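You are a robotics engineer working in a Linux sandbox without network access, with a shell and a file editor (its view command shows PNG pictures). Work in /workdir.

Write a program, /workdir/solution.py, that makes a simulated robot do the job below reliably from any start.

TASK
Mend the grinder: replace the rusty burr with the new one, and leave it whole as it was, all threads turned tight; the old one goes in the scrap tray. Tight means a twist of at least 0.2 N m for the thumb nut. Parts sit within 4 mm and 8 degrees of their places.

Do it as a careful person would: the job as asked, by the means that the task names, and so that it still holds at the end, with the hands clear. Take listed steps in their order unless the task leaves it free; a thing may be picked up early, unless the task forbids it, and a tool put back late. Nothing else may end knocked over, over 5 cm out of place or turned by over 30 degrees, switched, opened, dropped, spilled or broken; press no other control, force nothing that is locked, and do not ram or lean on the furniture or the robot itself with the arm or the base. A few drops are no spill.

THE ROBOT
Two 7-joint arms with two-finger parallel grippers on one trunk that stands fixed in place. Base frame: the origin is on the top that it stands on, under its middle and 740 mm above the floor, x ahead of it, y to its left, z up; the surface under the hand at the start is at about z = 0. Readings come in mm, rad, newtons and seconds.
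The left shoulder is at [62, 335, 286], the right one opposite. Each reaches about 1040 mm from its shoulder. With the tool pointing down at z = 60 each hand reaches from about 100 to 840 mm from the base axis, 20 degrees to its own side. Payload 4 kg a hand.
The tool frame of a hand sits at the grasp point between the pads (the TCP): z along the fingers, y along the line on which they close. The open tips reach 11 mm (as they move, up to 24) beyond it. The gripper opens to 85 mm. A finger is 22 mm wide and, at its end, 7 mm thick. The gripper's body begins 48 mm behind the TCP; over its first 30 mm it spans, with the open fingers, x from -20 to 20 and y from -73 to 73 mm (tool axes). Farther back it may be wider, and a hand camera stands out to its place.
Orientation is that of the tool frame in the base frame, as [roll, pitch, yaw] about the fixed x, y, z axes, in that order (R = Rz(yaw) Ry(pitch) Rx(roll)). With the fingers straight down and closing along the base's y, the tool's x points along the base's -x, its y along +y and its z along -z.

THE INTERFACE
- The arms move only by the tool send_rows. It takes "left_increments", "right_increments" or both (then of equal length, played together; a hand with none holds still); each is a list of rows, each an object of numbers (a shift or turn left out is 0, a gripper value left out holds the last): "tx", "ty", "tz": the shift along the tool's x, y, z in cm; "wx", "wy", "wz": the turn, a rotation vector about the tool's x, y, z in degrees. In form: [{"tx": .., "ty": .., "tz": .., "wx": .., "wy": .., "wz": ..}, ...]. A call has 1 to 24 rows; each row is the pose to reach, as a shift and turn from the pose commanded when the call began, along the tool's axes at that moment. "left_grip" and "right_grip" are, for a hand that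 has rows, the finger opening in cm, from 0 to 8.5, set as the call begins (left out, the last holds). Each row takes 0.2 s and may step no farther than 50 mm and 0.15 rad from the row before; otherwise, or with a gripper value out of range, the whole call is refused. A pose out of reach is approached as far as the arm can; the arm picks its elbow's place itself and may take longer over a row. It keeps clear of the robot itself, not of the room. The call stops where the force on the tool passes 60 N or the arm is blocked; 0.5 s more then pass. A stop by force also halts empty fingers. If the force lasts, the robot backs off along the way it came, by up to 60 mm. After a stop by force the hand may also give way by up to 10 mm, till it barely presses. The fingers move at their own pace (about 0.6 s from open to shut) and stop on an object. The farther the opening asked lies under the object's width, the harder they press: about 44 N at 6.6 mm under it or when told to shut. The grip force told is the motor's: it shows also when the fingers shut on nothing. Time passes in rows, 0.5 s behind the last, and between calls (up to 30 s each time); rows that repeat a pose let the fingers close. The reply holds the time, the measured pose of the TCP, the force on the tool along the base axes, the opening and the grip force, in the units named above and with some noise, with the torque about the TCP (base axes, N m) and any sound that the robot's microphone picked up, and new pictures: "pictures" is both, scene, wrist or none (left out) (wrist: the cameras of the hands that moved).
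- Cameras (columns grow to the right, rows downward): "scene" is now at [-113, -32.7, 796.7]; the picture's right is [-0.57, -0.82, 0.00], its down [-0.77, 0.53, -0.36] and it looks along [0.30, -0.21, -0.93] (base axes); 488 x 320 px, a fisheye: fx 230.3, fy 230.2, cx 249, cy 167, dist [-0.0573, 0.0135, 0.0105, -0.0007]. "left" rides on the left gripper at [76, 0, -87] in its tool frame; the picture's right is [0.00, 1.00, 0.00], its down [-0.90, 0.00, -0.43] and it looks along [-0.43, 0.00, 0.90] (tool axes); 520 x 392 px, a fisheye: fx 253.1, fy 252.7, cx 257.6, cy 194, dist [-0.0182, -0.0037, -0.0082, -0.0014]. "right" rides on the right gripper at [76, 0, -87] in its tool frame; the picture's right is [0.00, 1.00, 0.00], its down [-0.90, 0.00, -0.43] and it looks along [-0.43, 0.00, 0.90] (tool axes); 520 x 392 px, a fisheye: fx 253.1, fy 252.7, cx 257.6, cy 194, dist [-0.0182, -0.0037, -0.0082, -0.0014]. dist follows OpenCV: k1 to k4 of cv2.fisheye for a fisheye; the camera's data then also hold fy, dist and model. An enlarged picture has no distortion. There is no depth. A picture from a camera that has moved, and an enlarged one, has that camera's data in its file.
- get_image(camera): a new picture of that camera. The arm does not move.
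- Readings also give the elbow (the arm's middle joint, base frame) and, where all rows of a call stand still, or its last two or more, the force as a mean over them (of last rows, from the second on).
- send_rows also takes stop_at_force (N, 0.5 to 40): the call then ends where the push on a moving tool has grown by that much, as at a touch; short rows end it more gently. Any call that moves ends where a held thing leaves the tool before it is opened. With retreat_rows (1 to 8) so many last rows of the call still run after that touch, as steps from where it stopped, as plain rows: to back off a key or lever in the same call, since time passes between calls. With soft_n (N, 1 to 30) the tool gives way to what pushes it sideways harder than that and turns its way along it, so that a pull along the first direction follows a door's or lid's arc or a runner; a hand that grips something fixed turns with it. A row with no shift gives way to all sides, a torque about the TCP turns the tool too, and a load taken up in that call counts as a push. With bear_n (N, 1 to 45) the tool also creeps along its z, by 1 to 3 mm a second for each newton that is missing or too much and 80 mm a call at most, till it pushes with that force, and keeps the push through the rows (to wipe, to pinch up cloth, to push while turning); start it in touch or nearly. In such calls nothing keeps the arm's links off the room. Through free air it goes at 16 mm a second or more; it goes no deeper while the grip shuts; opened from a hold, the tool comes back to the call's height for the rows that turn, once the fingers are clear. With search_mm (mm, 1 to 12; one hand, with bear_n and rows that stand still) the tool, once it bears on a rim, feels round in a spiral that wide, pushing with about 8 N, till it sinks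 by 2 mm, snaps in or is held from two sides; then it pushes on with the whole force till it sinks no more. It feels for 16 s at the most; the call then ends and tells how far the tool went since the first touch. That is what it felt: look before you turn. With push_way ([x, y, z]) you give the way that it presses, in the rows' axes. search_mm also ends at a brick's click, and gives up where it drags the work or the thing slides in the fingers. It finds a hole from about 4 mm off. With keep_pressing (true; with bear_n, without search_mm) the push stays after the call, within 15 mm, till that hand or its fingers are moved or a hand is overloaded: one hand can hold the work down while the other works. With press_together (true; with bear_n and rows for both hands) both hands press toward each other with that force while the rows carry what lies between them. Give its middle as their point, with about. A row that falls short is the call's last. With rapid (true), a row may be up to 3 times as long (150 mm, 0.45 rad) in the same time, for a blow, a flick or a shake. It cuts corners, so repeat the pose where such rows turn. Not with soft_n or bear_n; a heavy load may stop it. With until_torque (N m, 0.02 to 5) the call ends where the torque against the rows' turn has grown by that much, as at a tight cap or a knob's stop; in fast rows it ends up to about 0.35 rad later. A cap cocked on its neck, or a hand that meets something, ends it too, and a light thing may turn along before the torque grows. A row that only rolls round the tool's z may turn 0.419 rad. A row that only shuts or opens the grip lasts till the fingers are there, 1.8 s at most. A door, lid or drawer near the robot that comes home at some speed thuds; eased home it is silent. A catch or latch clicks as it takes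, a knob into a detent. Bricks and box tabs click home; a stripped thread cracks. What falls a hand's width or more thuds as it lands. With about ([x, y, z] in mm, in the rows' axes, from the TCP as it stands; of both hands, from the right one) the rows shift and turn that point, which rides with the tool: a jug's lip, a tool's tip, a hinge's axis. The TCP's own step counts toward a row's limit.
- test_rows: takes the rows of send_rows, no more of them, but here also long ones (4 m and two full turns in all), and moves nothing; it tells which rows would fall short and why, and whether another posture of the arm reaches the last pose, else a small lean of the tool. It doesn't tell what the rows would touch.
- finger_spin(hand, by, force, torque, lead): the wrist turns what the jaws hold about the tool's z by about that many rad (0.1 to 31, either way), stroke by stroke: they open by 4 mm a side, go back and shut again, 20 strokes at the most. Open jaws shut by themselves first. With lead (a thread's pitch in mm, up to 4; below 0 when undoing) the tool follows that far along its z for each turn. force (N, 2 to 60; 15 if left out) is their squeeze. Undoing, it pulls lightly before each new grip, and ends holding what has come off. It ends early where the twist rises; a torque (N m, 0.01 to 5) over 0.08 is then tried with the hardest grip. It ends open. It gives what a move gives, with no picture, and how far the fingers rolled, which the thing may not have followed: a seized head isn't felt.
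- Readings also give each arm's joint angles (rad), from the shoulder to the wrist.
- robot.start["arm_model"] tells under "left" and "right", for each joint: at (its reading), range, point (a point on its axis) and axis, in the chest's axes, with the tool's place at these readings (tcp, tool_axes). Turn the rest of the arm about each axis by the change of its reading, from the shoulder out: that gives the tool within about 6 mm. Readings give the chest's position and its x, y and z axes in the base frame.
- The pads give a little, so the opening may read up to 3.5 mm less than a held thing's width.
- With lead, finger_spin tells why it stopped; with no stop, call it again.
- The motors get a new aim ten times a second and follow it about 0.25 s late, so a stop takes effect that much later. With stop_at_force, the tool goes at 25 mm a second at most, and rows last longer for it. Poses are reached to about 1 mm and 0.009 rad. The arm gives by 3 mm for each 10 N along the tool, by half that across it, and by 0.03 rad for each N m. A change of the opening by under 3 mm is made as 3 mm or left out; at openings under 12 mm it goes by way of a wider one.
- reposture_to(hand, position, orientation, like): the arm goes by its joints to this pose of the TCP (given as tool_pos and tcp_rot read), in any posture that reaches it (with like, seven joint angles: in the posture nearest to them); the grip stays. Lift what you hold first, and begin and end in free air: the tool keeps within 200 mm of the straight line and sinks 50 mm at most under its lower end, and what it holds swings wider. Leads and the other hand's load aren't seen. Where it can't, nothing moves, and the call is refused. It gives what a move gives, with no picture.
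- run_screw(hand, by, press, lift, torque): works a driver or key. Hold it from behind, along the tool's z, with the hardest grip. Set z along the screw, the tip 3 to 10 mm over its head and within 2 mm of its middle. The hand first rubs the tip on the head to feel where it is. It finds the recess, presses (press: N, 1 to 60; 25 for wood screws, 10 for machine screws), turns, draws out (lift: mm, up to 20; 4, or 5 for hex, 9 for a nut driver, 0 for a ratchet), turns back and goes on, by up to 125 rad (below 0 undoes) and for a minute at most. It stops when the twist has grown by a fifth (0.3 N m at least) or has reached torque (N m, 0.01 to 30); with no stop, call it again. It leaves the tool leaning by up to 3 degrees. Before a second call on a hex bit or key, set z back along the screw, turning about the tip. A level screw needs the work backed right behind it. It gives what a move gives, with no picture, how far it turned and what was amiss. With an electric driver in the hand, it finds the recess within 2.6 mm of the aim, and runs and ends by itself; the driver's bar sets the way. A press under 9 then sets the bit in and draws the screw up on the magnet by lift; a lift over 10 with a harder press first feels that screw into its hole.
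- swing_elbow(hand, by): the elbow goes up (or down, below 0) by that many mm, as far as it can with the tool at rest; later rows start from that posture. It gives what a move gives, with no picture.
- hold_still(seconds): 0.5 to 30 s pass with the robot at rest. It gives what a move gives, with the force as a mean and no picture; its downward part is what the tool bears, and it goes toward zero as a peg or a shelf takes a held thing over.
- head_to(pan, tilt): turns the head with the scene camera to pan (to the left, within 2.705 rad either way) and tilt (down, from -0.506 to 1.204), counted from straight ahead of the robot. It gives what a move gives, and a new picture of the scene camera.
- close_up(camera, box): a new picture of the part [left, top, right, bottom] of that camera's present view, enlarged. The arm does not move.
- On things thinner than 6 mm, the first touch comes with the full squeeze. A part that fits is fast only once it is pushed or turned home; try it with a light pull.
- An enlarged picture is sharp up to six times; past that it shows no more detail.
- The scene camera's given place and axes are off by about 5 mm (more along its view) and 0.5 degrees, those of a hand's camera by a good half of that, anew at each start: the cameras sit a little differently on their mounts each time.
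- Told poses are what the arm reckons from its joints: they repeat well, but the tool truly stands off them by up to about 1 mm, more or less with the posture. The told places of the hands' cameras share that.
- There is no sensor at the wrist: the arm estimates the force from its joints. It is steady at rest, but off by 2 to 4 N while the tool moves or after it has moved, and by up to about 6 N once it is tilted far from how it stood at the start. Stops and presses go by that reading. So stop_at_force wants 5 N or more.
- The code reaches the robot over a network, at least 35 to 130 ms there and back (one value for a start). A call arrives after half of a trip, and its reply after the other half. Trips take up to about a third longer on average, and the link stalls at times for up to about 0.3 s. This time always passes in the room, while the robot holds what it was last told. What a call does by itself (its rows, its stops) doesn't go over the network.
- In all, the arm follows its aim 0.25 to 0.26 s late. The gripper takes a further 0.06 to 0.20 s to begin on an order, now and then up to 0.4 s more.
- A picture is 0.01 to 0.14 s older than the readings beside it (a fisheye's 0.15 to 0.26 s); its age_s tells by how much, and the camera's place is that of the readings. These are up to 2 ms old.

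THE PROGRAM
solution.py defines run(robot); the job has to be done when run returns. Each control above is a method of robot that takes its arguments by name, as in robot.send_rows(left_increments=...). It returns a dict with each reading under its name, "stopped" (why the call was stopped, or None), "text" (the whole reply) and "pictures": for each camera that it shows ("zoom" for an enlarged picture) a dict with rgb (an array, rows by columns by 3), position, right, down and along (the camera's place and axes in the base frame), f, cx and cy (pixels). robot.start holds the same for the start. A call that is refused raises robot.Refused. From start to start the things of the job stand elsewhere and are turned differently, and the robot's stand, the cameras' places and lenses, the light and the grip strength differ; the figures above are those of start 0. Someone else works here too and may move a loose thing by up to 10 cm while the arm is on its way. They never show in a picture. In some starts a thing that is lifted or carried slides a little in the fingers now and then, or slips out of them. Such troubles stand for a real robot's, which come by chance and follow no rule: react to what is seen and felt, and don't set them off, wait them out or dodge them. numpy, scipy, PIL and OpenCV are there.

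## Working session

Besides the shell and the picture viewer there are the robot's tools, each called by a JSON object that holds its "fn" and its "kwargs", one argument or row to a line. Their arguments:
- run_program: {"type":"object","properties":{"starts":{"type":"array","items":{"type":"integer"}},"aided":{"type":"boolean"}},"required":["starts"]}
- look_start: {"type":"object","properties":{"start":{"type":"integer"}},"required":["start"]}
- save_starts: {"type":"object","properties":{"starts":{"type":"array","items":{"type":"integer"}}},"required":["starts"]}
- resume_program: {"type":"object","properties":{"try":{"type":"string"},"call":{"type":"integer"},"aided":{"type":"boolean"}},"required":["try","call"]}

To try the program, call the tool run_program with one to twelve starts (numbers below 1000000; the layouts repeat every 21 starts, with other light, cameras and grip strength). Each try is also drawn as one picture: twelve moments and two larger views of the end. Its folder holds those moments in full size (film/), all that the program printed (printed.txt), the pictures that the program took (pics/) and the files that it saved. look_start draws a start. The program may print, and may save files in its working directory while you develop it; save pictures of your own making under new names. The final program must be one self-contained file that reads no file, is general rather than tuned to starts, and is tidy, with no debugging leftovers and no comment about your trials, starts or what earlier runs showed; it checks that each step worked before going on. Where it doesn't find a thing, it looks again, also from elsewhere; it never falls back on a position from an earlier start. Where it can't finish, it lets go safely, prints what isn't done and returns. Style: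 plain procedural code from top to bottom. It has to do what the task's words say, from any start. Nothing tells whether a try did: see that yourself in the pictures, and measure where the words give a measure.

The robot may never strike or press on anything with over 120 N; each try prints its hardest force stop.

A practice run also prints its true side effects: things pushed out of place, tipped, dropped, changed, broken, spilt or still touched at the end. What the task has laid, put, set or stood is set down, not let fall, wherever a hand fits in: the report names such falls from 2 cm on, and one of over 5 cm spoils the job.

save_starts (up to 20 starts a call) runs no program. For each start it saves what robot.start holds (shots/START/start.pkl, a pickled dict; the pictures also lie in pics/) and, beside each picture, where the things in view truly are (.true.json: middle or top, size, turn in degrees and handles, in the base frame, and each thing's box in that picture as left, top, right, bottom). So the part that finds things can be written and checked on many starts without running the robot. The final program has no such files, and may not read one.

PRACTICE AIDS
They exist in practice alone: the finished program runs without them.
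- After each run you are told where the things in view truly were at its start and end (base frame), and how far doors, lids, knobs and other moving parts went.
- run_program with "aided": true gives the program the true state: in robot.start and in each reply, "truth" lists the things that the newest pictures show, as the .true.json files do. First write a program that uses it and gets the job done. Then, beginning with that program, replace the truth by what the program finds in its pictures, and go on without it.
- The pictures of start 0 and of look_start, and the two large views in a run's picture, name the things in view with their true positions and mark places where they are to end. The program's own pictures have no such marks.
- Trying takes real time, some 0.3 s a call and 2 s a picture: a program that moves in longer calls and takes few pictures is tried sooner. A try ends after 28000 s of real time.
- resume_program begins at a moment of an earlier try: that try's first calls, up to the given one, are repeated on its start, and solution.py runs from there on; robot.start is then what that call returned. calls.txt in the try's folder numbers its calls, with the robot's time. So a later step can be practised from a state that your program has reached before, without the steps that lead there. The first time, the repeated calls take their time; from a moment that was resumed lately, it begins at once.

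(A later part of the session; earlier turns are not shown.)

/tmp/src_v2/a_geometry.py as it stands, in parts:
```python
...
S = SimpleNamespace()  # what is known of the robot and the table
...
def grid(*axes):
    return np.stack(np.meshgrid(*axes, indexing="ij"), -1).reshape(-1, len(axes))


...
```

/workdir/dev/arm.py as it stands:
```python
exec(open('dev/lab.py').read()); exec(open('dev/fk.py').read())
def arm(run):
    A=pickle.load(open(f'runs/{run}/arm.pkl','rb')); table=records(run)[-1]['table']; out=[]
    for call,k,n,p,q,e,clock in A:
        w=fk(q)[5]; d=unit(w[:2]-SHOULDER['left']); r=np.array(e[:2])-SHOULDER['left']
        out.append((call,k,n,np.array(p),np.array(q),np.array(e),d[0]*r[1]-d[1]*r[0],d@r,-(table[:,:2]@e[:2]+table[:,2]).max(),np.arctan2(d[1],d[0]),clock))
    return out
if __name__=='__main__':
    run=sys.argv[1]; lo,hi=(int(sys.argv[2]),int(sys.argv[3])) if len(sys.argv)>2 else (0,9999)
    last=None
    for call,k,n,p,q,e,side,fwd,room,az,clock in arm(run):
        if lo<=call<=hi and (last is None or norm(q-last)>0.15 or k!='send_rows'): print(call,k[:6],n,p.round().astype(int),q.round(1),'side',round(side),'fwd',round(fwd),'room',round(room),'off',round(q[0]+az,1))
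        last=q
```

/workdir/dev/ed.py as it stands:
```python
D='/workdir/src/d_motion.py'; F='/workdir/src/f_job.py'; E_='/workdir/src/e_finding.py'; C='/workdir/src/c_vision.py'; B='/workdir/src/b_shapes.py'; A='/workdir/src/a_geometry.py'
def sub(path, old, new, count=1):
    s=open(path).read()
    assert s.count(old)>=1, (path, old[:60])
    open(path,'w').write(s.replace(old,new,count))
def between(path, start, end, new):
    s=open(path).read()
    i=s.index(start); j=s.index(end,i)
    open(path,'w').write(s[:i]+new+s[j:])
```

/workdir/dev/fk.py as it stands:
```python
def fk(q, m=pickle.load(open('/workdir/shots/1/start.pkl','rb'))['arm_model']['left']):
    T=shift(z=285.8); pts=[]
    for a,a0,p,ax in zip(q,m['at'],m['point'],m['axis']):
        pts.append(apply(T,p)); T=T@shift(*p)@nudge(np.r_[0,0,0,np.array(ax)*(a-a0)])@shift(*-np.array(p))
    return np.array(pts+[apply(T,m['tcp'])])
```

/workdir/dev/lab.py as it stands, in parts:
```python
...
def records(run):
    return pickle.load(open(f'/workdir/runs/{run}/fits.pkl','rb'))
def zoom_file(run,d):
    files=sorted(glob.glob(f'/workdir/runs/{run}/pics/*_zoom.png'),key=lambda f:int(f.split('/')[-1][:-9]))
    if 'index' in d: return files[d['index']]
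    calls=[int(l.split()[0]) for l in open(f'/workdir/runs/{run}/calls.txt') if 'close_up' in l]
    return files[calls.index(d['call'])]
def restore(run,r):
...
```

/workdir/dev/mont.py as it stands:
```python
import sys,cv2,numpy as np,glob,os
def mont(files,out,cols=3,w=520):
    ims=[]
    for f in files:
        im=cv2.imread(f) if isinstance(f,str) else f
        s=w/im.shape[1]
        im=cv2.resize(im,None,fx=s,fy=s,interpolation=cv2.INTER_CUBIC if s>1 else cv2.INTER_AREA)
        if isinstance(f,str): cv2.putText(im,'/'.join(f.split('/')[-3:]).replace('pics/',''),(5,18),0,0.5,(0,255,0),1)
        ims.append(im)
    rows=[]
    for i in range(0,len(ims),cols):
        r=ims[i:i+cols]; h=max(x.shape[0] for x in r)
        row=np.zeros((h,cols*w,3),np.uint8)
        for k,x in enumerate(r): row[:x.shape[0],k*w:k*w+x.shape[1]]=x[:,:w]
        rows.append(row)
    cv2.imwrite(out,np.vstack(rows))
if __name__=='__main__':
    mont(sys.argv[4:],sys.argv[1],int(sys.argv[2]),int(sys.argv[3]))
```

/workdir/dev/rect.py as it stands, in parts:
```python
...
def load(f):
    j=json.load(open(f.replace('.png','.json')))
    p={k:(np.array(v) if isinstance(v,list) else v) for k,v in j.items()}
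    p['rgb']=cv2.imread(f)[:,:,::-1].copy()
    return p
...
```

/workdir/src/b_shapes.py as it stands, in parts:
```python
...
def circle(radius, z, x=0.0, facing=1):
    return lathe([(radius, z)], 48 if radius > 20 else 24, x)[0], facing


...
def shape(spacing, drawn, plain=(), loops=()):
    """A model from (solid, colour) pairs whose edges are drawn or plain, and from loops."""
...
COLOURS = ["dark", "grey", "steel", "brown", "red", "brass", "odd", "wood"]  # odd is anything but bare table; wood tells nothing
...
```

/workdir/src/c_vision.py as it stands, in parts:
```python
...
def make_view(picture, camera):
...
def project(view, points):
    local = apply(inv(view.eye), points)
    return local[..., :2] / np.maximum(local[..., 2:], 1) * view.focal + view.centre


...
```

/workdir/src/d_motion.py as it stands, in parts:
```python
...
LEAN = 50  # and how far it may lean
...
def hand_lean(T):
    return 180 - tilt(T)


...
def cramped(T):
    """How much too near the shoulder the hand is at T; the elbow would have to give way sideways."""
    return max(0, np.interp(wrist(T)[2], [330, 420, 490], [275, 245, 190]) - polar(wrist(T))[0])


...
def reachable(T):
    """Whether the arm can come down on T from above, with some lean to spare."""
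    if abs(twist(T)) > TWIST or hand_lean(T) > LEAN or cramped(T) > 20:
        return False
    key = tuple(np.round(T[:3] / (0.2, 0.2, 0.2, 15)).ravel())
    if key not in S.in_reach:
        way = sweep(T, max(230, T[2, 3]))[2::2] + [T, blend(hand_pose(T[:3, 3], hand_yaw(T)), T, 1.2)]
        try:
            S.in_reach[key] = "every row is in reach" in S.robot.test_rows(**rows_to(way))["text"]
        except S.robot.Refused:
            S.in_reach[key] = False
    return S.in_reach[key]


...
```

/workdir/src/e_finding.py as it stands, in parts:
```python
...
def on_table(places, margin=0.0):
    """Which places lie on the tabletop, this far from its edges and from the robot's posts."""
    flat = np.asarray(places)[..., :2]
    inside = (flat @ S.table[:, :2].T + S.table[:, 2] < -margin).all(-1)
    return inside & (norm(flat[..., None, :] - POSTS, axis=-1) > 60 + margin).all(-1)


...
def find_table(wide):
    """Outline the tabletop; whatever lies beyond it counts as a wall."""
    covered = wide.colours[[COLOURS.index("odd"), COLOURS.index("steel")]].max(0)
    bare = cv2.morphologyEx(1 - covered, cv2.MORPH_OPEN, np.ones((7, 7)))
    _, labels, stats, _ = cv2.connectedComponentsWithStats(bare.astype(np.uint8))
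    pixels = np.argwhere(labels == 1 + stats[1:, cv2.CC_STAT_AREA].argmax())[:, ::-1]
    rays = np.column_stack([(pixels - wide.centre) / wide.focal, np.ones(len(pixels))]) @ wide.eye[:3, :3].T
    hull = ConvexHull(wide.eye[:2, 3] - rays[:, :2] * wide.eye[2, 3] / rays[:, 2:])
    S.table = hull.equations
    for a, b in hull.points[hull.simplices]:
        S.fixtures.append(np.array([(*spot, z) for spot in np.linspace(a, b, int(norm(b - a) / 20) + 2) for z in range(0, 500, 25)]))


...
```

```bash
cd /workdir && cut -c1-260 runs/037_start85/log.txt && python3 dev/arm.py 037_start85 0 100 | cut -c1-150
```

```text
  14.0 #4    survey()
  14.0 #4      overview()
  16.5 #7      fit leaflet scene[7] q=0.77 e=0.77 c=0.94 [566.2, 268.2, 9.0] h-0 t1.3 [true d[-8.8, 2.6, 8.4] h-1 t0]
  16.5 #8      fit body scene[8] q=0.61 e=0.61 c=0.79 [293.8, -2.5, -5.0] h58 t0.4 [true d[0.2, 3.6, -5.0] h57 t0]
  16.5 #9      fit tray scene[9] q=0.65 e=0.65 c=0.81 [553.8, 95.4, -4.5] h11 t0.9
  16.5 #10     fit tray scene[10] q=0.13 e=0.13 c=0.89 [109.5, 405.7, -1.3] h49 t0.0
  16.5 #11     fit tray scene[11] q=0.00 e=0.06 c=0.03 [381.9, -119.3, 0.5] h87 t0.0
  16.5 #12     fit tray scene[12] q=0.15 e=0.15 c=0.60 [-39.0, -18.8, 5.6] h2 t0.0
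  16.5 #12     search(tray)
  27.4 #19       fit tray left[19] q=0.78 e=0.78 c=0.95 [556.3, 90.0, 3.3] h11 t0.2 [true d[4.3, -2.0, 2.8] h11 t0]
  27.4 #20       fit tray left[20] q=0.34 e=0.34 c=0.70 [270.1, -393.8, 6.2] h-0 t0.1 [true d[-281.9, -485.8, 5.7] h11 t0]
  27.4 #21       fit tray left[21] q=0.30 e=0.30 c=0.47 [7.5, 18.9, -0.7] h-1 t0.0 [true d[-544.5, -73.1, -1.2] h11 t0]
  27.4 #22       fit tray left[22] q=0.25 e=0.25 c=0.60 [70.2, 322.9, 4.1] h125 t0.0 [true d[-481.8, 230.9, 3.6] h11 t0]
  27.4 #22       overview()
  34.1 #26       fit tray scene[26] q=0.64 e=0.64 c=0.81 [553.8, 95.4, -4.4] h11 t0.9
  34.1 #27       fit tray scene[27] q=0.13 e=0.13 c=0.96 [118.8, 438.1, -6.5] h142 t0.0
  34.1 #28       fit tray scene[28] q=0.00 e=0.04 c=0.03 [390.2, -118.5, -1.6] h150 t0.0
  34.1 #29       fit tray scene[29] q=0.19 e=0.24 c=0.27 [29.3, 21.2, -4.1] h1 t0.0
  40.1 #33       fit tray left[33] q=0.72 e=0.72 c=0.98 [550.2, 92.3, 3.3] h11 t0.1 [true d[-1.8, 0.3, 2.8] h11 t0]
  40.1 #34       fit tray left[34] q=0.14 e=0.19 c=0.26 [33.4, -6.7, -3.7] h92 t0.1 [true d[-518.6, -98.6, -4.2] h11 t0]
  40.1 #35       unreachable: left hand would fall short: row 7, 8, 9, 10, 11 (row 7: joint 6, 7 at its end (1 is at the shoulder); short by
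  40.1 #36       unreachable: left hand would fall short: row 8, 9, 10, 11 (row 8: joint 6, 7 at its end (1 is at the shoulder); short by 2.
  40.1 #37       unreachable: left hand would fall short: row 7, 8, 9, 10, 11 (row 7: joint 6, 7 at its end (1 is at the shoulder); short by
  40.1 #38       unreachable: left hand would fall short: row 8, 9, 10, 11 (row 8: joint 6, 7 at its end (1 is at the shoulder); short by 1.
  40.1 #39       unreachable: left hand would fall short: row 7, 8, 9 (row 7: joint 6, 7 at its end (1 is at the shoulder); short by 2.0 mm 
  40.1 #40       unreachable: left hand would fall short: row 8, 9, 10, 11 (row 8: joint 6, 7 at its end (1 is at the shoulder); short by 1.
  40.1 #41       unreachable: left hand would fall short: row 7, 8, 9 (row 7: joint 6, 7 at its end (1 is at the shoulder); short by 1.0 mm 
  40.1 #42       unreachable: left hand would fall short: row 8, 9, 10, 11 (row 8: joint 6, 7 at its end (1 is at the shoulder); short by 2.
  40.1 #43       unreachable: left hand would fall short: row 7, 8, 11 (row 7: joint 7 at its end (1 is at the shoulder); short by 7.0 mm an
  40.1 #44       unreachable: left hand would fall short: row 8, 9, 10, 11 (row 8: joint 6, 7 at its end (1 is at the shoulder); short by 2.
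  46.7 #48       fit tray left[48] q=0.17 e=0.17 c=0.88 [13.0, 347.9, 0.5] h158 t0.0
  46.7 #49       fit tray left[49] q=0.25 e=0.25 c=0.71 [338.2, 567.8, 0.5] h97 t0.1
  46.7 #50       fit tray left[50] q=0.15 e=0.26 c=0.20 [13.0, 13.3, 9.4] h42 t0.1
  52.0 #54       fit tray left[54] q=0.71 e=0.71 c=0.84 [556.9, 89.4, 1.5] h11 t0.1
  52.0 #55       fit tray left[55] q=0.35 e=0.35 c=0.54 [144.9, 550.8, -1.7] h94 t0.2
  52.0 #56       fit tray left[56] q=0.20 e=0.20 c=0.98 [-27.2, 475.6, 1.4] h123 t0.0
  52.0 #57       fit tray left[57] q=0.30 e=0.30 c=0.46 [150.0, -362.9, -6.9] h-1 t0.1
  52.0 #58       unreachable: left hand would fall short: row 8, 9, 10, 11 (row 8: the arm would meet the other arm; short by 30.0 mm and 0.
  52.0 #59       unreachable: left hand would fall short: row 8, 9, 10, 11 (row 8: the arm would meet the other arm; short by 29.0 mm and 0.
  52.0 #60       unreachable: left hand would fall short: row 8, 9, 10, 11 (row 8: the arm would meet the other arm; short by 4.0 mm and 0.0
  52.0 #61       unreachable: left hand would fall short: row 8, 9, 10, 11 (row 8: the arm would meet the other arm; short by 19.0 mm and 0.
  52.0 #62       unreachable: left hand would fall short: row 8, 9, 10, 11 (row 8: the arm would meet the other arm; short by 6.0 mm and 0.0
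  52.0 #63       unreachable: left hand would fall short: row 7, 8, 9, 10, 11 (row 7: the arm would meet the other arm; short by 13.0 mm and
  63.3 #66       swing [275.9, 159.0, 603.8] -> [152.9, 121.0, 639.0] None
  63.3 #67       fit tray left[67] q=0.34 e=0.34 c=0.56 [167.2, -383.1, -2.2] h-1 t0.1
  68.6 #71       fit tray left[71] q=0.72 e=0.72 c=0.80 [558.2, 90.2, -1.1] h11 t0.5
  68.6 #72       fit tray left[72] q=0.11 e=0.14 c=0.26 [-0.4, -35.0, 3.0] h3 t0.1
  68.6 #73       fit tray left[73] q=0.19 e=0.22 c=0.31 [70.0, 324.0, -3.2] h100 t0.0
  78.1 #76       * send_rows [485.5, 469.2, 416.4] F [0.3, 0.1, -1.5] w 85.2 ['stopped in row 9 (left hand): the force on the tool passed its limit at 65 N (the readings are from after the stop); the commanded pose is now the measured one']
  81.0 #79       unreachable: left hand would fall short: row 10, 11 (row 10: joint 6 at its end (1 is at the shoulder); short by 68.0 mm an
  84.5 #83       fit tray left[83] q=0.68 e=0.68 c=0.96 [554.1, 92.7, 5.0] h11 t0.1 [true d[2.1, 0.7, 4.5] h11 t0]
  84.5 #84       unreachable: left hand would fall short: row 10, 11 (row 10: joint 6 at its end (1 is at the shoulder); short by 250.0 mm a
  84.5 #85       unreachable: left hand would fall short: row 10, 11 (row 10: joint 6 at its end (1 is at the shoulder); short by 256.0 mm a
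  84.5 #86       unreachable: left hand would fall short: row 10, 11 (row 10: joint 6 at its end (1 is at the shoulder); short by 250.0 mm a
  90.1 #90       fit tray left[90] q=0.01 e=0.09 c=0.03 [374.6, -123.7, 2.0] h156 t0.0 [true d[-177.4, -215.7, 1.5] h11 t0]
  98.2 #93       * send_rows [573.3, 440.7, 420.8] F [-4.0, -1.8, 2.7] w 85.2 ['stopped in row 5 (left hand): the arm was blocked (hand on something outside); the commanded pose is now the measured one']
 101.8 #94   cpu 13
1 send_r 0 [346 146 402] [ 0.2  0.1 -0.4  1.5  0.   1.6  2.5] side 11 fwd 27 room 190 off -0.4
3 send_r 24 [348 316 420] [-0.  -0.1 -0.1  1.6 -0.   1.6  0.3] side -2 fwd -26 room 185 off -0.1
4 send_r 4 [342 335 420] [-0.1 -0.1 -0.1  1.6 -0.   1.6  0. ] side -2 fwd -33 room 186 off -0.1
6 head_t 0 [342 335 420] [-0.1 -0.1 -0.1  1.6 -0.   1.6  0. ] side -2 fwd -33 room 186 off -0.1
17 send_r 16 [350   0 340] [ 0.5  0.3 -0.5  1.4  0.2  1.5 -0.1] side 46 fwd 132 room 254 off -0.3
23 send_r 16 [342 336 420] [-0.1 -0.1 -0.   1.6 -0.   1.6  0. ] side -2 fwd -34 room 186 off -0.1
24 head_t 0 [342 335 420] [-0.1 -0.1 -0.   1.6 -0.   1.6  0. ] side -2 fwd -33 room 186 off -0.1
31 send_r 16 [350   0 340] [ 0.6  0.3 -0.3  1.4  0.1  1.5 -2.2] side 33 fwd 131 room 262 off -0.2
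46 send_r 18 [220 300 340] [0.2 0.  0.  1.8 0.  1.8 0. ] side 0 fwd 18 room 188 off -0.0
52 send_r 15 [220  30 340] [ 0.6  0.1 -0.5  1.7  0.   1.4 -0. ] side 19 fwd 36 room 207 off -0.4
65 send_r 22 [ 129 -194  125] [ 0.7  0.7 -0.8  1.9  0.2  0.4  0.7] side 138 fwd 240 room 267 off -0.5
66 swing_ 0 [ 129 -194  125] [ 1.2  0.6 -0.   1.9 -0.9  0.5  1.7] side 9 fwd 232 room 372 off -0.0
69 send_r 21 [ 202 -173  340] [ 1.6  0.5  0.5  1.1 -0.2  1.6  0.2] side -51 fwd 216 room 290 off 0.2
75 send_r 24 [512 333 420] [ 0.5  0.4  0.9  1.1 -0.3  1.8  0.3] side -79 fwd 152 room 264 off 0.5
76 send_r 15 [486 469 416] [ 0.4  0.4  1.   1.2 -0.3  1.6  0.2] side -89 fwd 121 room 238 off 0.7
78 send_r 11 [432 301 346] [ 0.7  0.2  0.8  1.6 -0.2  1.4  0.2] side -45 fwd 58 room 232 off 0.7
81 send_r 13 [361 127 340] [ 1.2 -0.3  0.4  2.1  0.2  0.8 -0.2] side 57 fwd -89 room 86 off 0.6
88 send_r 18 [ 398 -105  341] [ 1.3  0.2  0.4  1.6 -0.2  0.8  0.2] side -32 fwd 98 room 281 off 0.3
92 send_r 24 [564 422 415] [ 0.1  0.6  0.7  0.8 -0.4  1.8 -1. ] side -66 fwd 214 room 212 off 0.3
93 send_r 11 [573 441 421] [ 0.1  0.6  0.9  0.8 -0.5  1.9 -1.2] side -77 fwd 221 room 214 off 0.3
94 send_r 15 [343 331 418] [ 0.5 -0.1  0.5  1.6  0.   1.6 -0. ] side 24 fwd -37 room 161 off 0.6
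```

View /workdir/runs/037_start85/film.png

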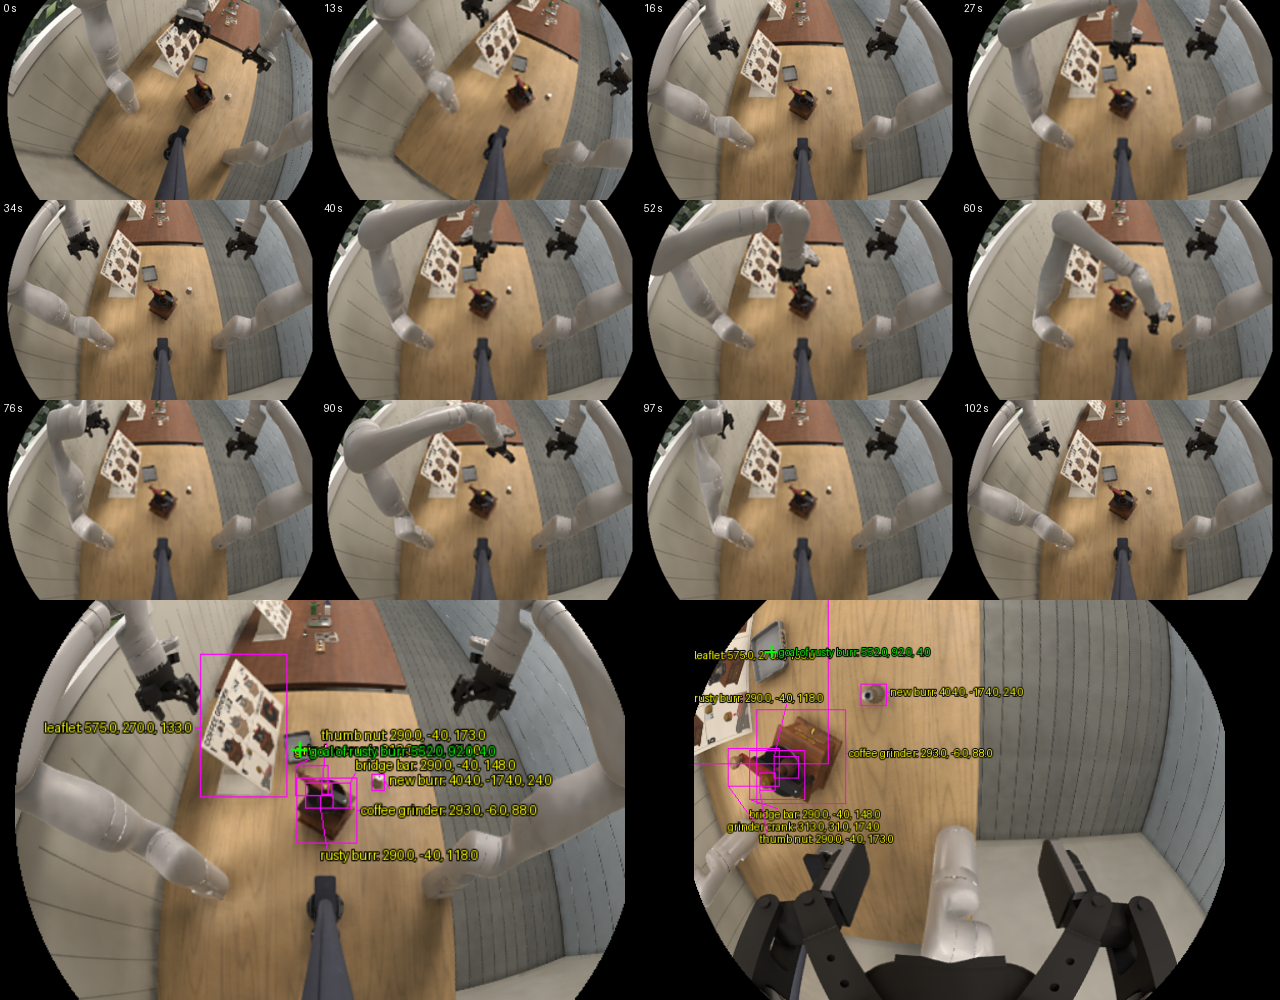

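```bash
cd /workdir && cat dev/lab.py && ls runs/037_start85/pics | head -8 && python3 - <<'E'
exec(open('dev/lab.py').read())
r=records('037_start85')[0]
print(r['tint'], r['table'].round(2))
E
```

```text
import sys,pickle,glob,json,time,os; sys.path.insert(0,'/workdir/dev')
os.environ['OPENBLAS_NUM_THREADS']='1'
for f in sorted(glob.glob('/workdir/src/[a-y]_*.py')): exec(compile(open(f).read(),f,'exec'))
from mont import mont
np.set_printoptions(precision=2,suppress=True,linewidth=200)
NAMES={'body':'coffee grinder','old burr':'rusty burr','new burr':'new burr','bar':'bridge bar','crank':'grinder crank','nut':'thumb nut','tray':'scrap tray','leaflet':'leaflet'}
def overlay(view,items,text=''):
    im=np.clip(view.image[:,:,::-1],0,255).astype(np.uint8).copy()
    for name,T in items:
        for u in project(view,outline(members(name,T),view,500)[:,:3]): cv2.circle(im,tuple(np.round(u*16).astype(int)),12,(0,255,0),-1,cv2.LINE_AA,4)
    cv2.putText(im,text,(5,im.shape[0]-10),0,0.7,(255,255,0),2)
    return im
def records(run):
    return pickle.load(open(f'/workdir/runs/{run}/fits.pkl','rb'))
def zoom_file(run,d):
    files=sorted(glob.glob(f'/workdir/runs/{run}/pics/*_zoom.png'),key=lambda f:int(f.split('/')[-1][:-9]))
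    if 'index' in d: return files[d['index']]
    calls=[int(l.split()[0]) for l in open(f'/workdir/runs/{run}/calls.txt') if 'close_up' in l]
    return files[calls.index(d['call'])]
def restore(run,r):
    S.pose=dict(r['pose']); S.seated=dict(r['seated']); S.table=r['table']; S.fixtures=r['fixtures']; S.held=r['held']; S.mount=dict(r['mount']); S.table_tint=r['tint']; S.hand='left'; S.calibrated={'left'}
    views=[]
    for d in r['views']:
        f=zoom_file(run,d)
        j=json.load(open(f.replace('.png','.json'))); j['rgb']=cv2.imread(f)[:,:,::-1].copy()
        S.now={'left_gripper_width':d['width'],'left_tool_pos':[0,0,0],'left_tcp_rot':[0,0,0]}
        if d['fingers']:
            F=d['fingers'][0][0]; S.now.update(left_tool_pos=F[:3,3],left_tcp_rot=Rotation.from_matrix(F[:3,:3]).as_euler('xyz'))
        v=make_view(j,d['camera']); v.eye=d['eye']; v.call=d['call']; views.append(v)
    return views
def rec(run,call,k=0):
    return [r for r in records(run) if call in [v['call'] for v in r['views']]][k]
def show(items,cols=3,w=520):
    ims=[]
    for run,call in items:
        r=rec(run,call); v=[v for v in restore(run,r) if v.call==call][0]
        ims.append(overlay(v,[(r['name'],r['T'])],f"{run[4:]} #{call} {r['name']} q={r['q']:.2f}"))
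    mont(ims,'/tmp/a.png',cols,w)
class FakeRobot:
    class Refused(Exception): pass
    def test_rows(s,**k): return {'text':'every row is in reach'}
def load_state(run,call):
    step,st=pickle.load(open(f'/workdir/runs/{run}/states.pkl','rb'))[call]
    vars(S).update(st); S.robot=FakeRobot()
    S.now={'left_gripper_width':85,'left_tool_pos':S.aim[:3,3],'left_tcp_rot':Rotation.from_matrix(S.aim[:3,:3]).as_euler('xyz'),'left_joint angles':[-np.radians(polar(S.aim[:3,3])[1]),0,0,0,0,0,-np.radians(twist(S.aim))]}
def say_plan(n,w):
    t=time.time(); r=plan(n,w)
    print(n,w,r and f"{r[2]} w{r[1]} lean {hand_lean(S.pose[n] @ r[0]):.0f} twist {twist(S.pose[n] @ r[0]):.0f} grip {np.round(r[0][:3,3],1).tolist()}",round(time.time()-t,1),'s')
    return r
000_left.json
000_left.png
000_right.json
000_right.png
000_scene.json
000_scene.png
008_scene.json
008_scene.png
{'scene': array([0.21, 0.3 ], dtype=float32), 'right': array([0.2 , 0.29], dtype=float32), 'left': array([0.19, 0.29], dtype=float32)} [[  -1.      0.   -219.22]
 [  -0.25   -0.97 -414.11]
 [  -0.32    0.95 -542.1 ]
 [  -0.02   -1.   -377.75]
 [  -0.08   -1.   -389.97]
 [  -0.      1.   -519.14]
 [  -0.      1.   -518.73]
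 [   1.     -0.   -610.91]
 [   0.98   -0.17 -515.91]
 [   0.82   -0.58 -534.29]
 [   0.97   -0.26 -493.37]
 [   0.     -1.   -374.33]
 [   0.56   -0.83 -524.28]
 [   0.01   -1.   -373.47]
 [   0.01   -1.   -373.31]
 [   0.02   -1.   -374.94]
 [   0.04   -1.   -380.35]]
```

```bash
cd /workdir && cat > dev/t8.py <<'E'
exec(open('dev/lab.py').read())
def wide_of(run):
    r=records(run)[0]; return r, restore(run,r)[0]
def draw_table(wide, eq, text=''):
    im=np.clip(wide.image[:,:,::-1],0,255).astype(np.uint8).copy()
    P=grid(np.arange(-400,1300,6.),np.arange(-900,1000,6.),[0])
    d=(P[:,:2]@eq[:,:2].T+eq[:,2]).max(1)
    for u in project(wide,P[abs(d)<3.5]): cv2.circle(im,tuple(np.round(u).astype(int).clip(-5000,5000)),2,(0,255,0),-1)
    cv2.putText(im,text,(5,im.shape[0]-10),0,1.0,(255,255,0),2)
    return im
if __name__=='__main__':
    r,w=wide_of('037_start85'); print(w.size,w.focal,w.eye[:3,3])
    covered = w.colours[[COLOURS.index("odd"), COLOURS.index("steel")]].max(0)
    bare = cv2.morphologyEx(1 - covered, cv2.MORPH_OPEN, np.ones((7, 7)))
    r2,w2=wide_of('028_start64')
    covered2 = w2.colours[[COLOURS.index("odd"), COLOURS.index("steel")]].max(0)
    g=lambda m: np.dstack([(m*255).astype(np.uint8)]*3)
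    mont([draw_table(w,r['table'],'85'),g(1-covered),g(bare),draw_table(w2,r2['table'],'64'),g(1-covered2)],'/tmp/a.png',3,520)
E
python3 dev/t8.py
```

```text
[488 488] 323.6 [-95.2  -0.1 802.9]
```

View /tmp/a.png

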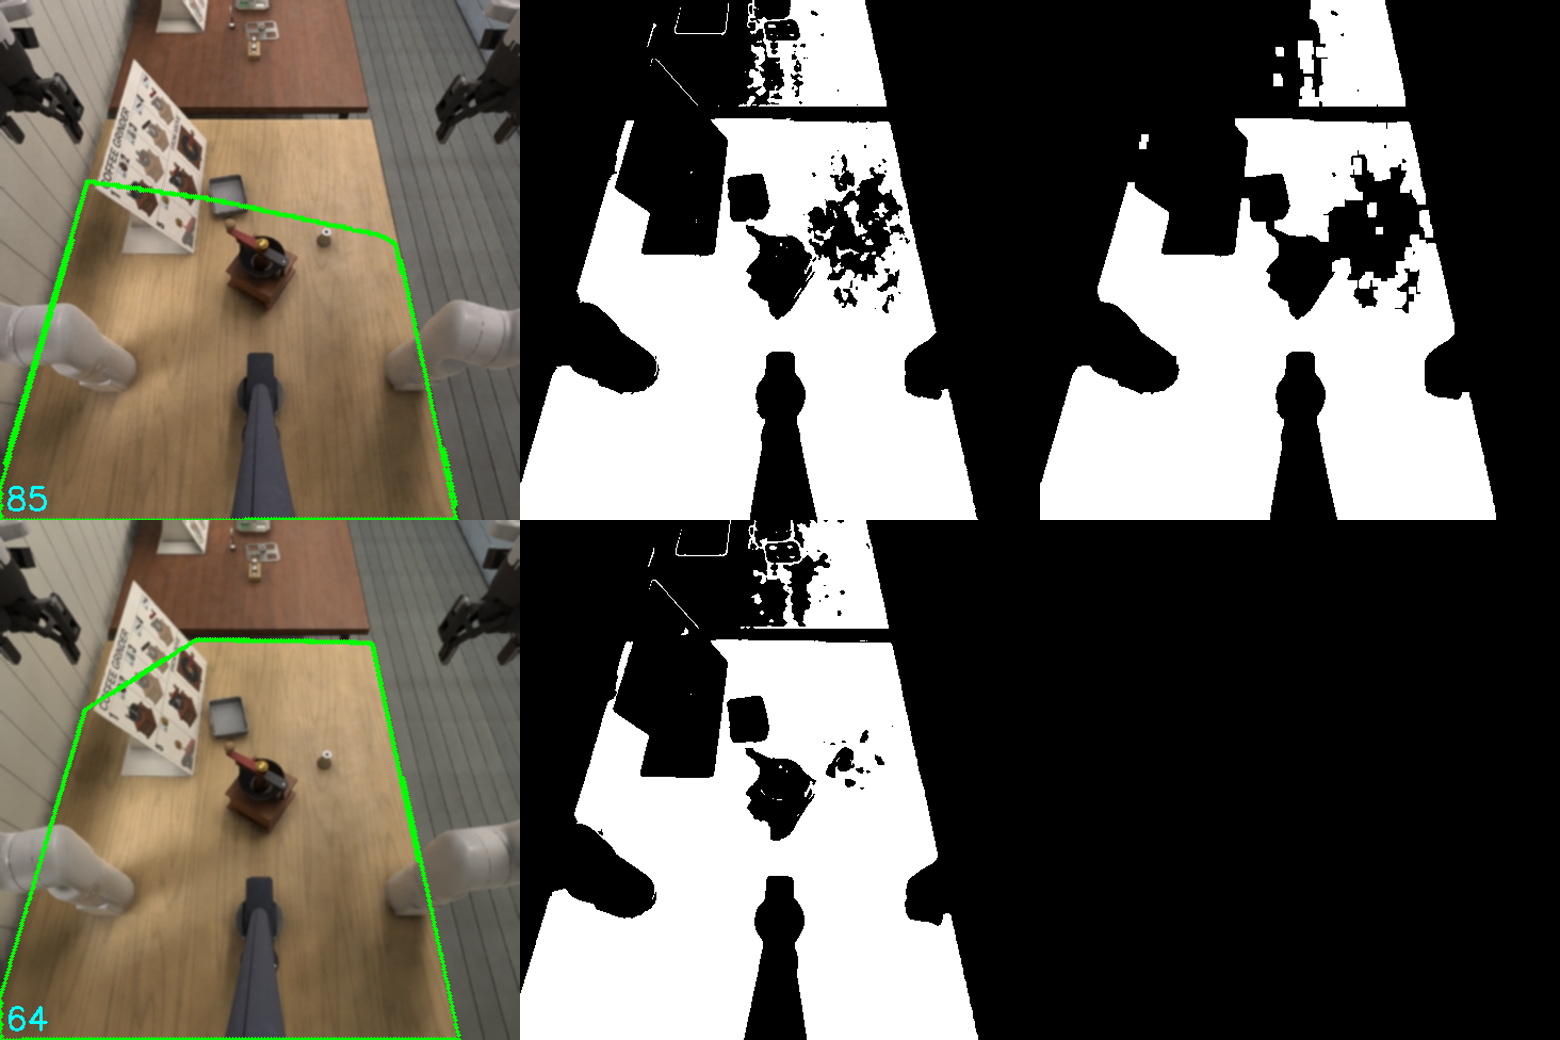

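```bash
cd /workdir && cat > dev/t9.py <<'E'
__name__='x'
exec(open('dev/t8.py').read())
runs=[d.split('/')[-1] for d in sorted(glob.glob('runs/0[23]*_start*')) if os.path.exists(d+'/fits.pkl')]
W={}
for run in runs:
    try: r=records(run)[0]
    except Exception: continue
    if r['name']!='leaflet' or r['views'][0]['camera']!='scene': continue
    n=int(run.split('start')[1])
    f=zoom_file(run,r['views'][0]); j=json.load(open(f.replace('.png','.json'))); j['rgb']=cv2.imread(f)[:,:,::-1].copy()
    W[n]=(j,r['tint'],r['table'],run)
pickle.dump(W,open('dev/wides.pkl','wb')); print(len(W),sorted(W))
ims=[]
for L in range(21):
    n=max(k for k in W if k%21==L); j,S.table_tint,eq,run=W[n]; S.mount={'scene':np.eye(4)}
    ims.append(draw_table(make_view(j,'scene'),eq,f'{n} L{L}'))
mont(ims,'/tmp/a.png',6,320)
E
python3 dev/t9.py
```

```text
65 [0, 1, 2, 3, 4, 5, 6, 7, 8, 9, 10, 11, 12, 13, 14, 15, 16, 17, 18, 19, 20, 42, 43, 44, 45, 46, 47, 48, 49, 50, 51, 52, 53, 54, 55, 56, 57, 58, 59, 60, 61, 62, 63, 64, 65, 66, 67, 68, 69, 70, 71, 72, 73, 74, 75, 76, 77, 78, 79, 80, 81, 82, 83, 84, 85]
```

View /tmp/a.png

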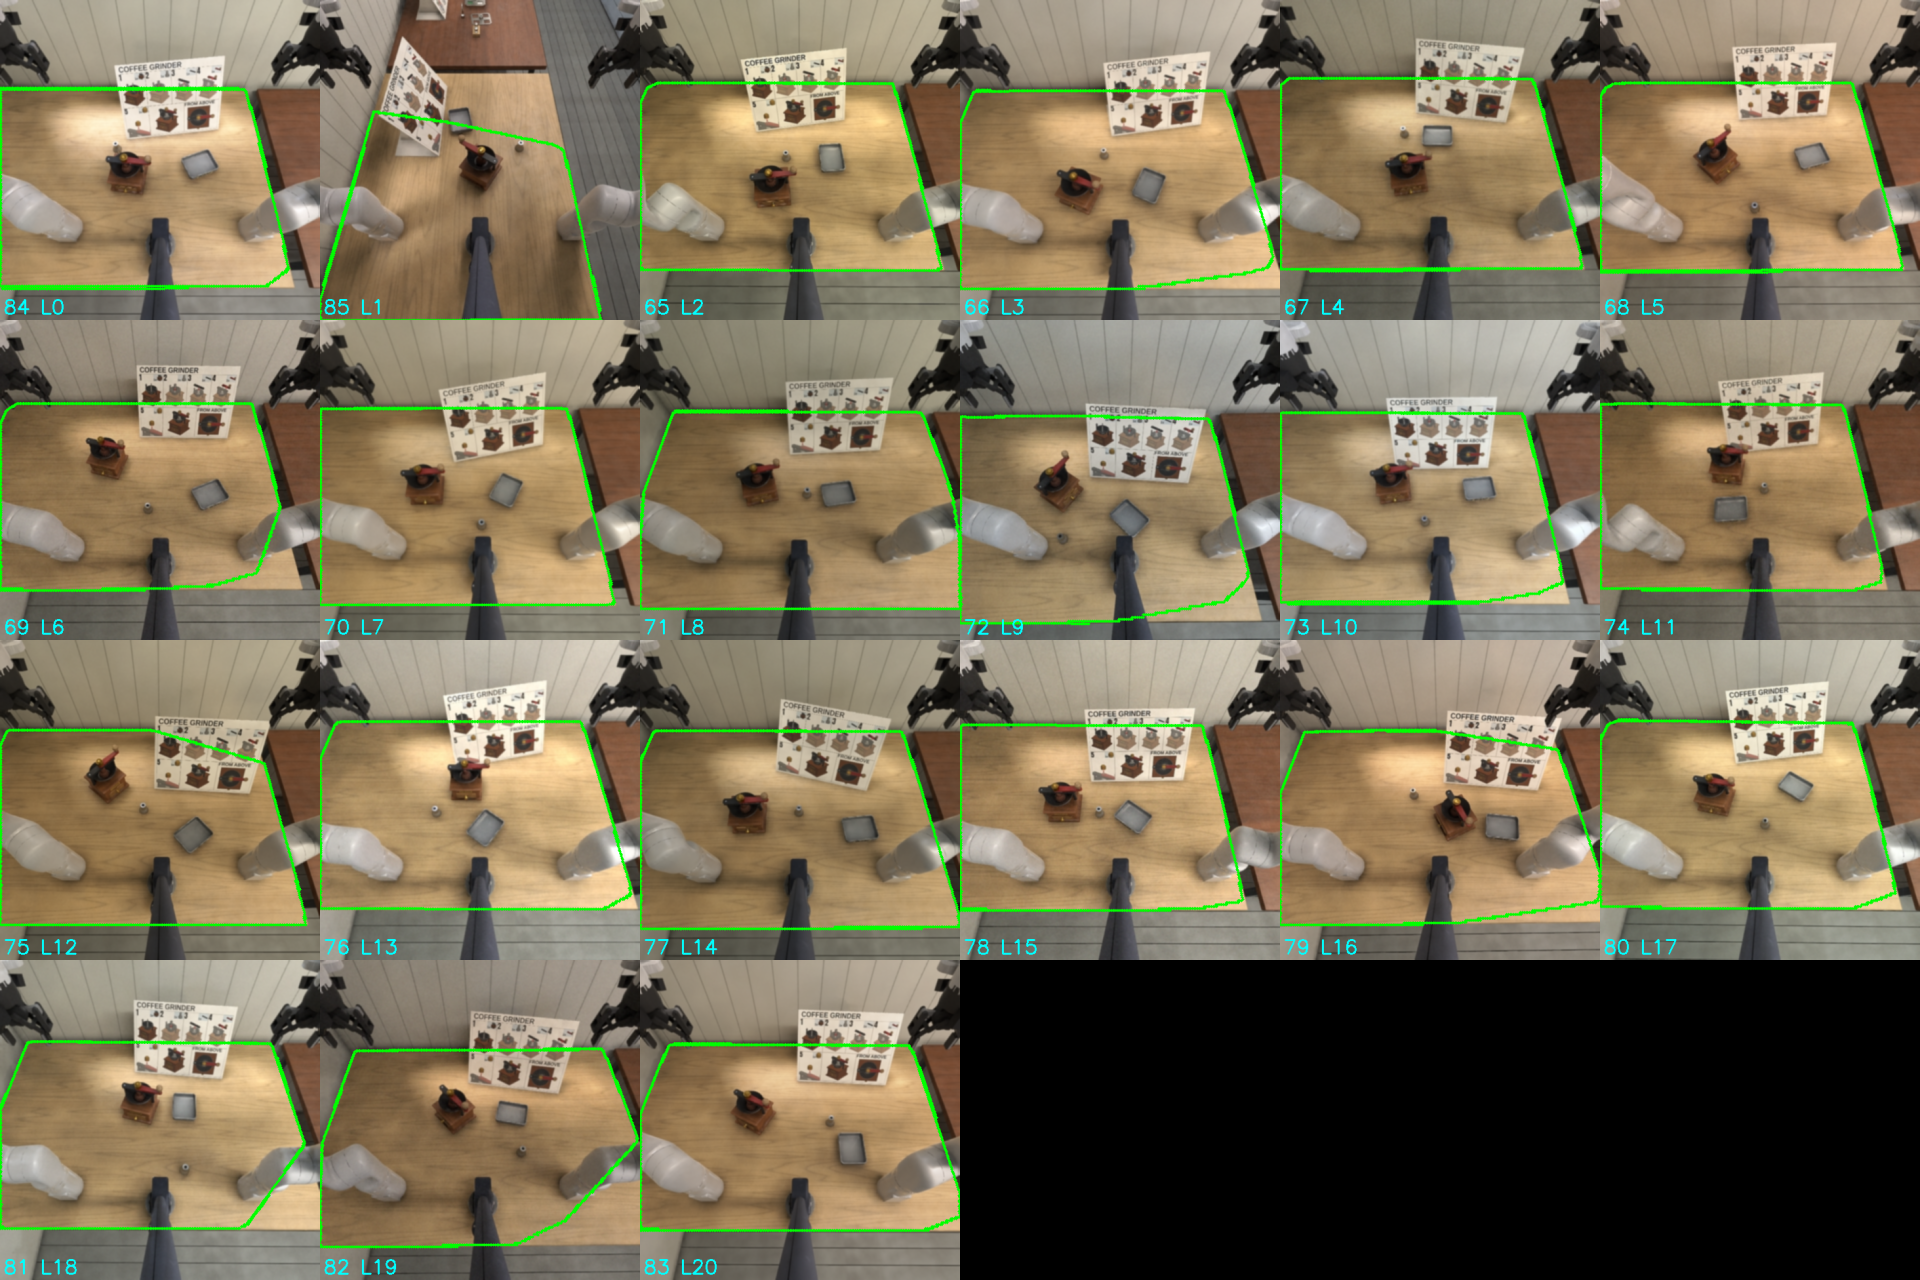

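```bash
cd /workdir && python3 - <<'E'
exec(open('dev/ed.py').read())
sub(E_,'''    _, labels, stats, _ = cv2.connectedComponentsWithStats(bare.astype(np.uint8))
    pixels = np.argwhere(labels == 1 + stats[1:, cv2.CC_STAT_AREA].argmax())[:, ::-1]
''','''    labels = cv2.connectedComponents(bare.astype(np.uint8))[1]
    u, v = project(wide, grid(range(100, 651, 25), range(-250, 251, 25), [0])).astype(int).T
    pixels = np.argwhere(np.isin(labels, labels[v, u]) & (labels > 0))[:, ::-1]
''')
sub(E_,'''    """Outline the tabletop; whatever lies beyond it counts as a wall."""''','''    """Outline the patches of bare top that reach in front of the robot; whatever lies beyond them counts as a wall."""''')
sub(D,'''hand_lean(T) > LEAN or cramped(T) > 20:''','''hand_lean(T) > LEAN or cramped(T) > 20 or not on_table(T[:3, 3]):''')
E
cat > dev/t10.py <<'E'
__name__='x'
exec(open('dev/t8.py').read())
W=pickle.load(open('dev/wides.pkl','rb')); ims=[]
P=grid(np.arange(0,1200,10.),np.arange(-700,800,10.))
for n,(j,S.table_tint,eq,run) in sorted(W.items()):
    S.mount={'scene':np.eye(4)}; S.fixtures=[]; w=make_view(j,'scene'); find_table(w)
    a=(P@eq[:,:2].T+eq[:,2]<0).all(1); b=(P@S.table[:,:2].T+S.table[:,2]<0).all(1)
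    line=P[b&(P[:,1]==0)][:,0].max(), P[b&(P[:,0]==300)][:,1].min(), P[b&(P[:,0]==300)][:,1].max()
    if (a!=b).sum()>30 or n%21==1: print(n,n%21,a.sum(),b.sum(),line); ims.append(draw_table(w,S.table,f'{n}'))
mont(ims,'/tmp/a.png',4,400)
E
python3 dev/t10.py
```

```text
1 1 7778 7778 (np.float64(900.0), np.float64(-380.0), np.float64(510.0))
43 1 7549 7549 (np.float64(870.0), np.float64(-380.0), np.float64(510.0))
64 1 7492 7492 (np.float64(870.0), np.float64(-370.0), np.float64(520.0))
85 1 4675 7470 (np.float64(880.0), np.float64(-370.0), np.float64(510.0))
```

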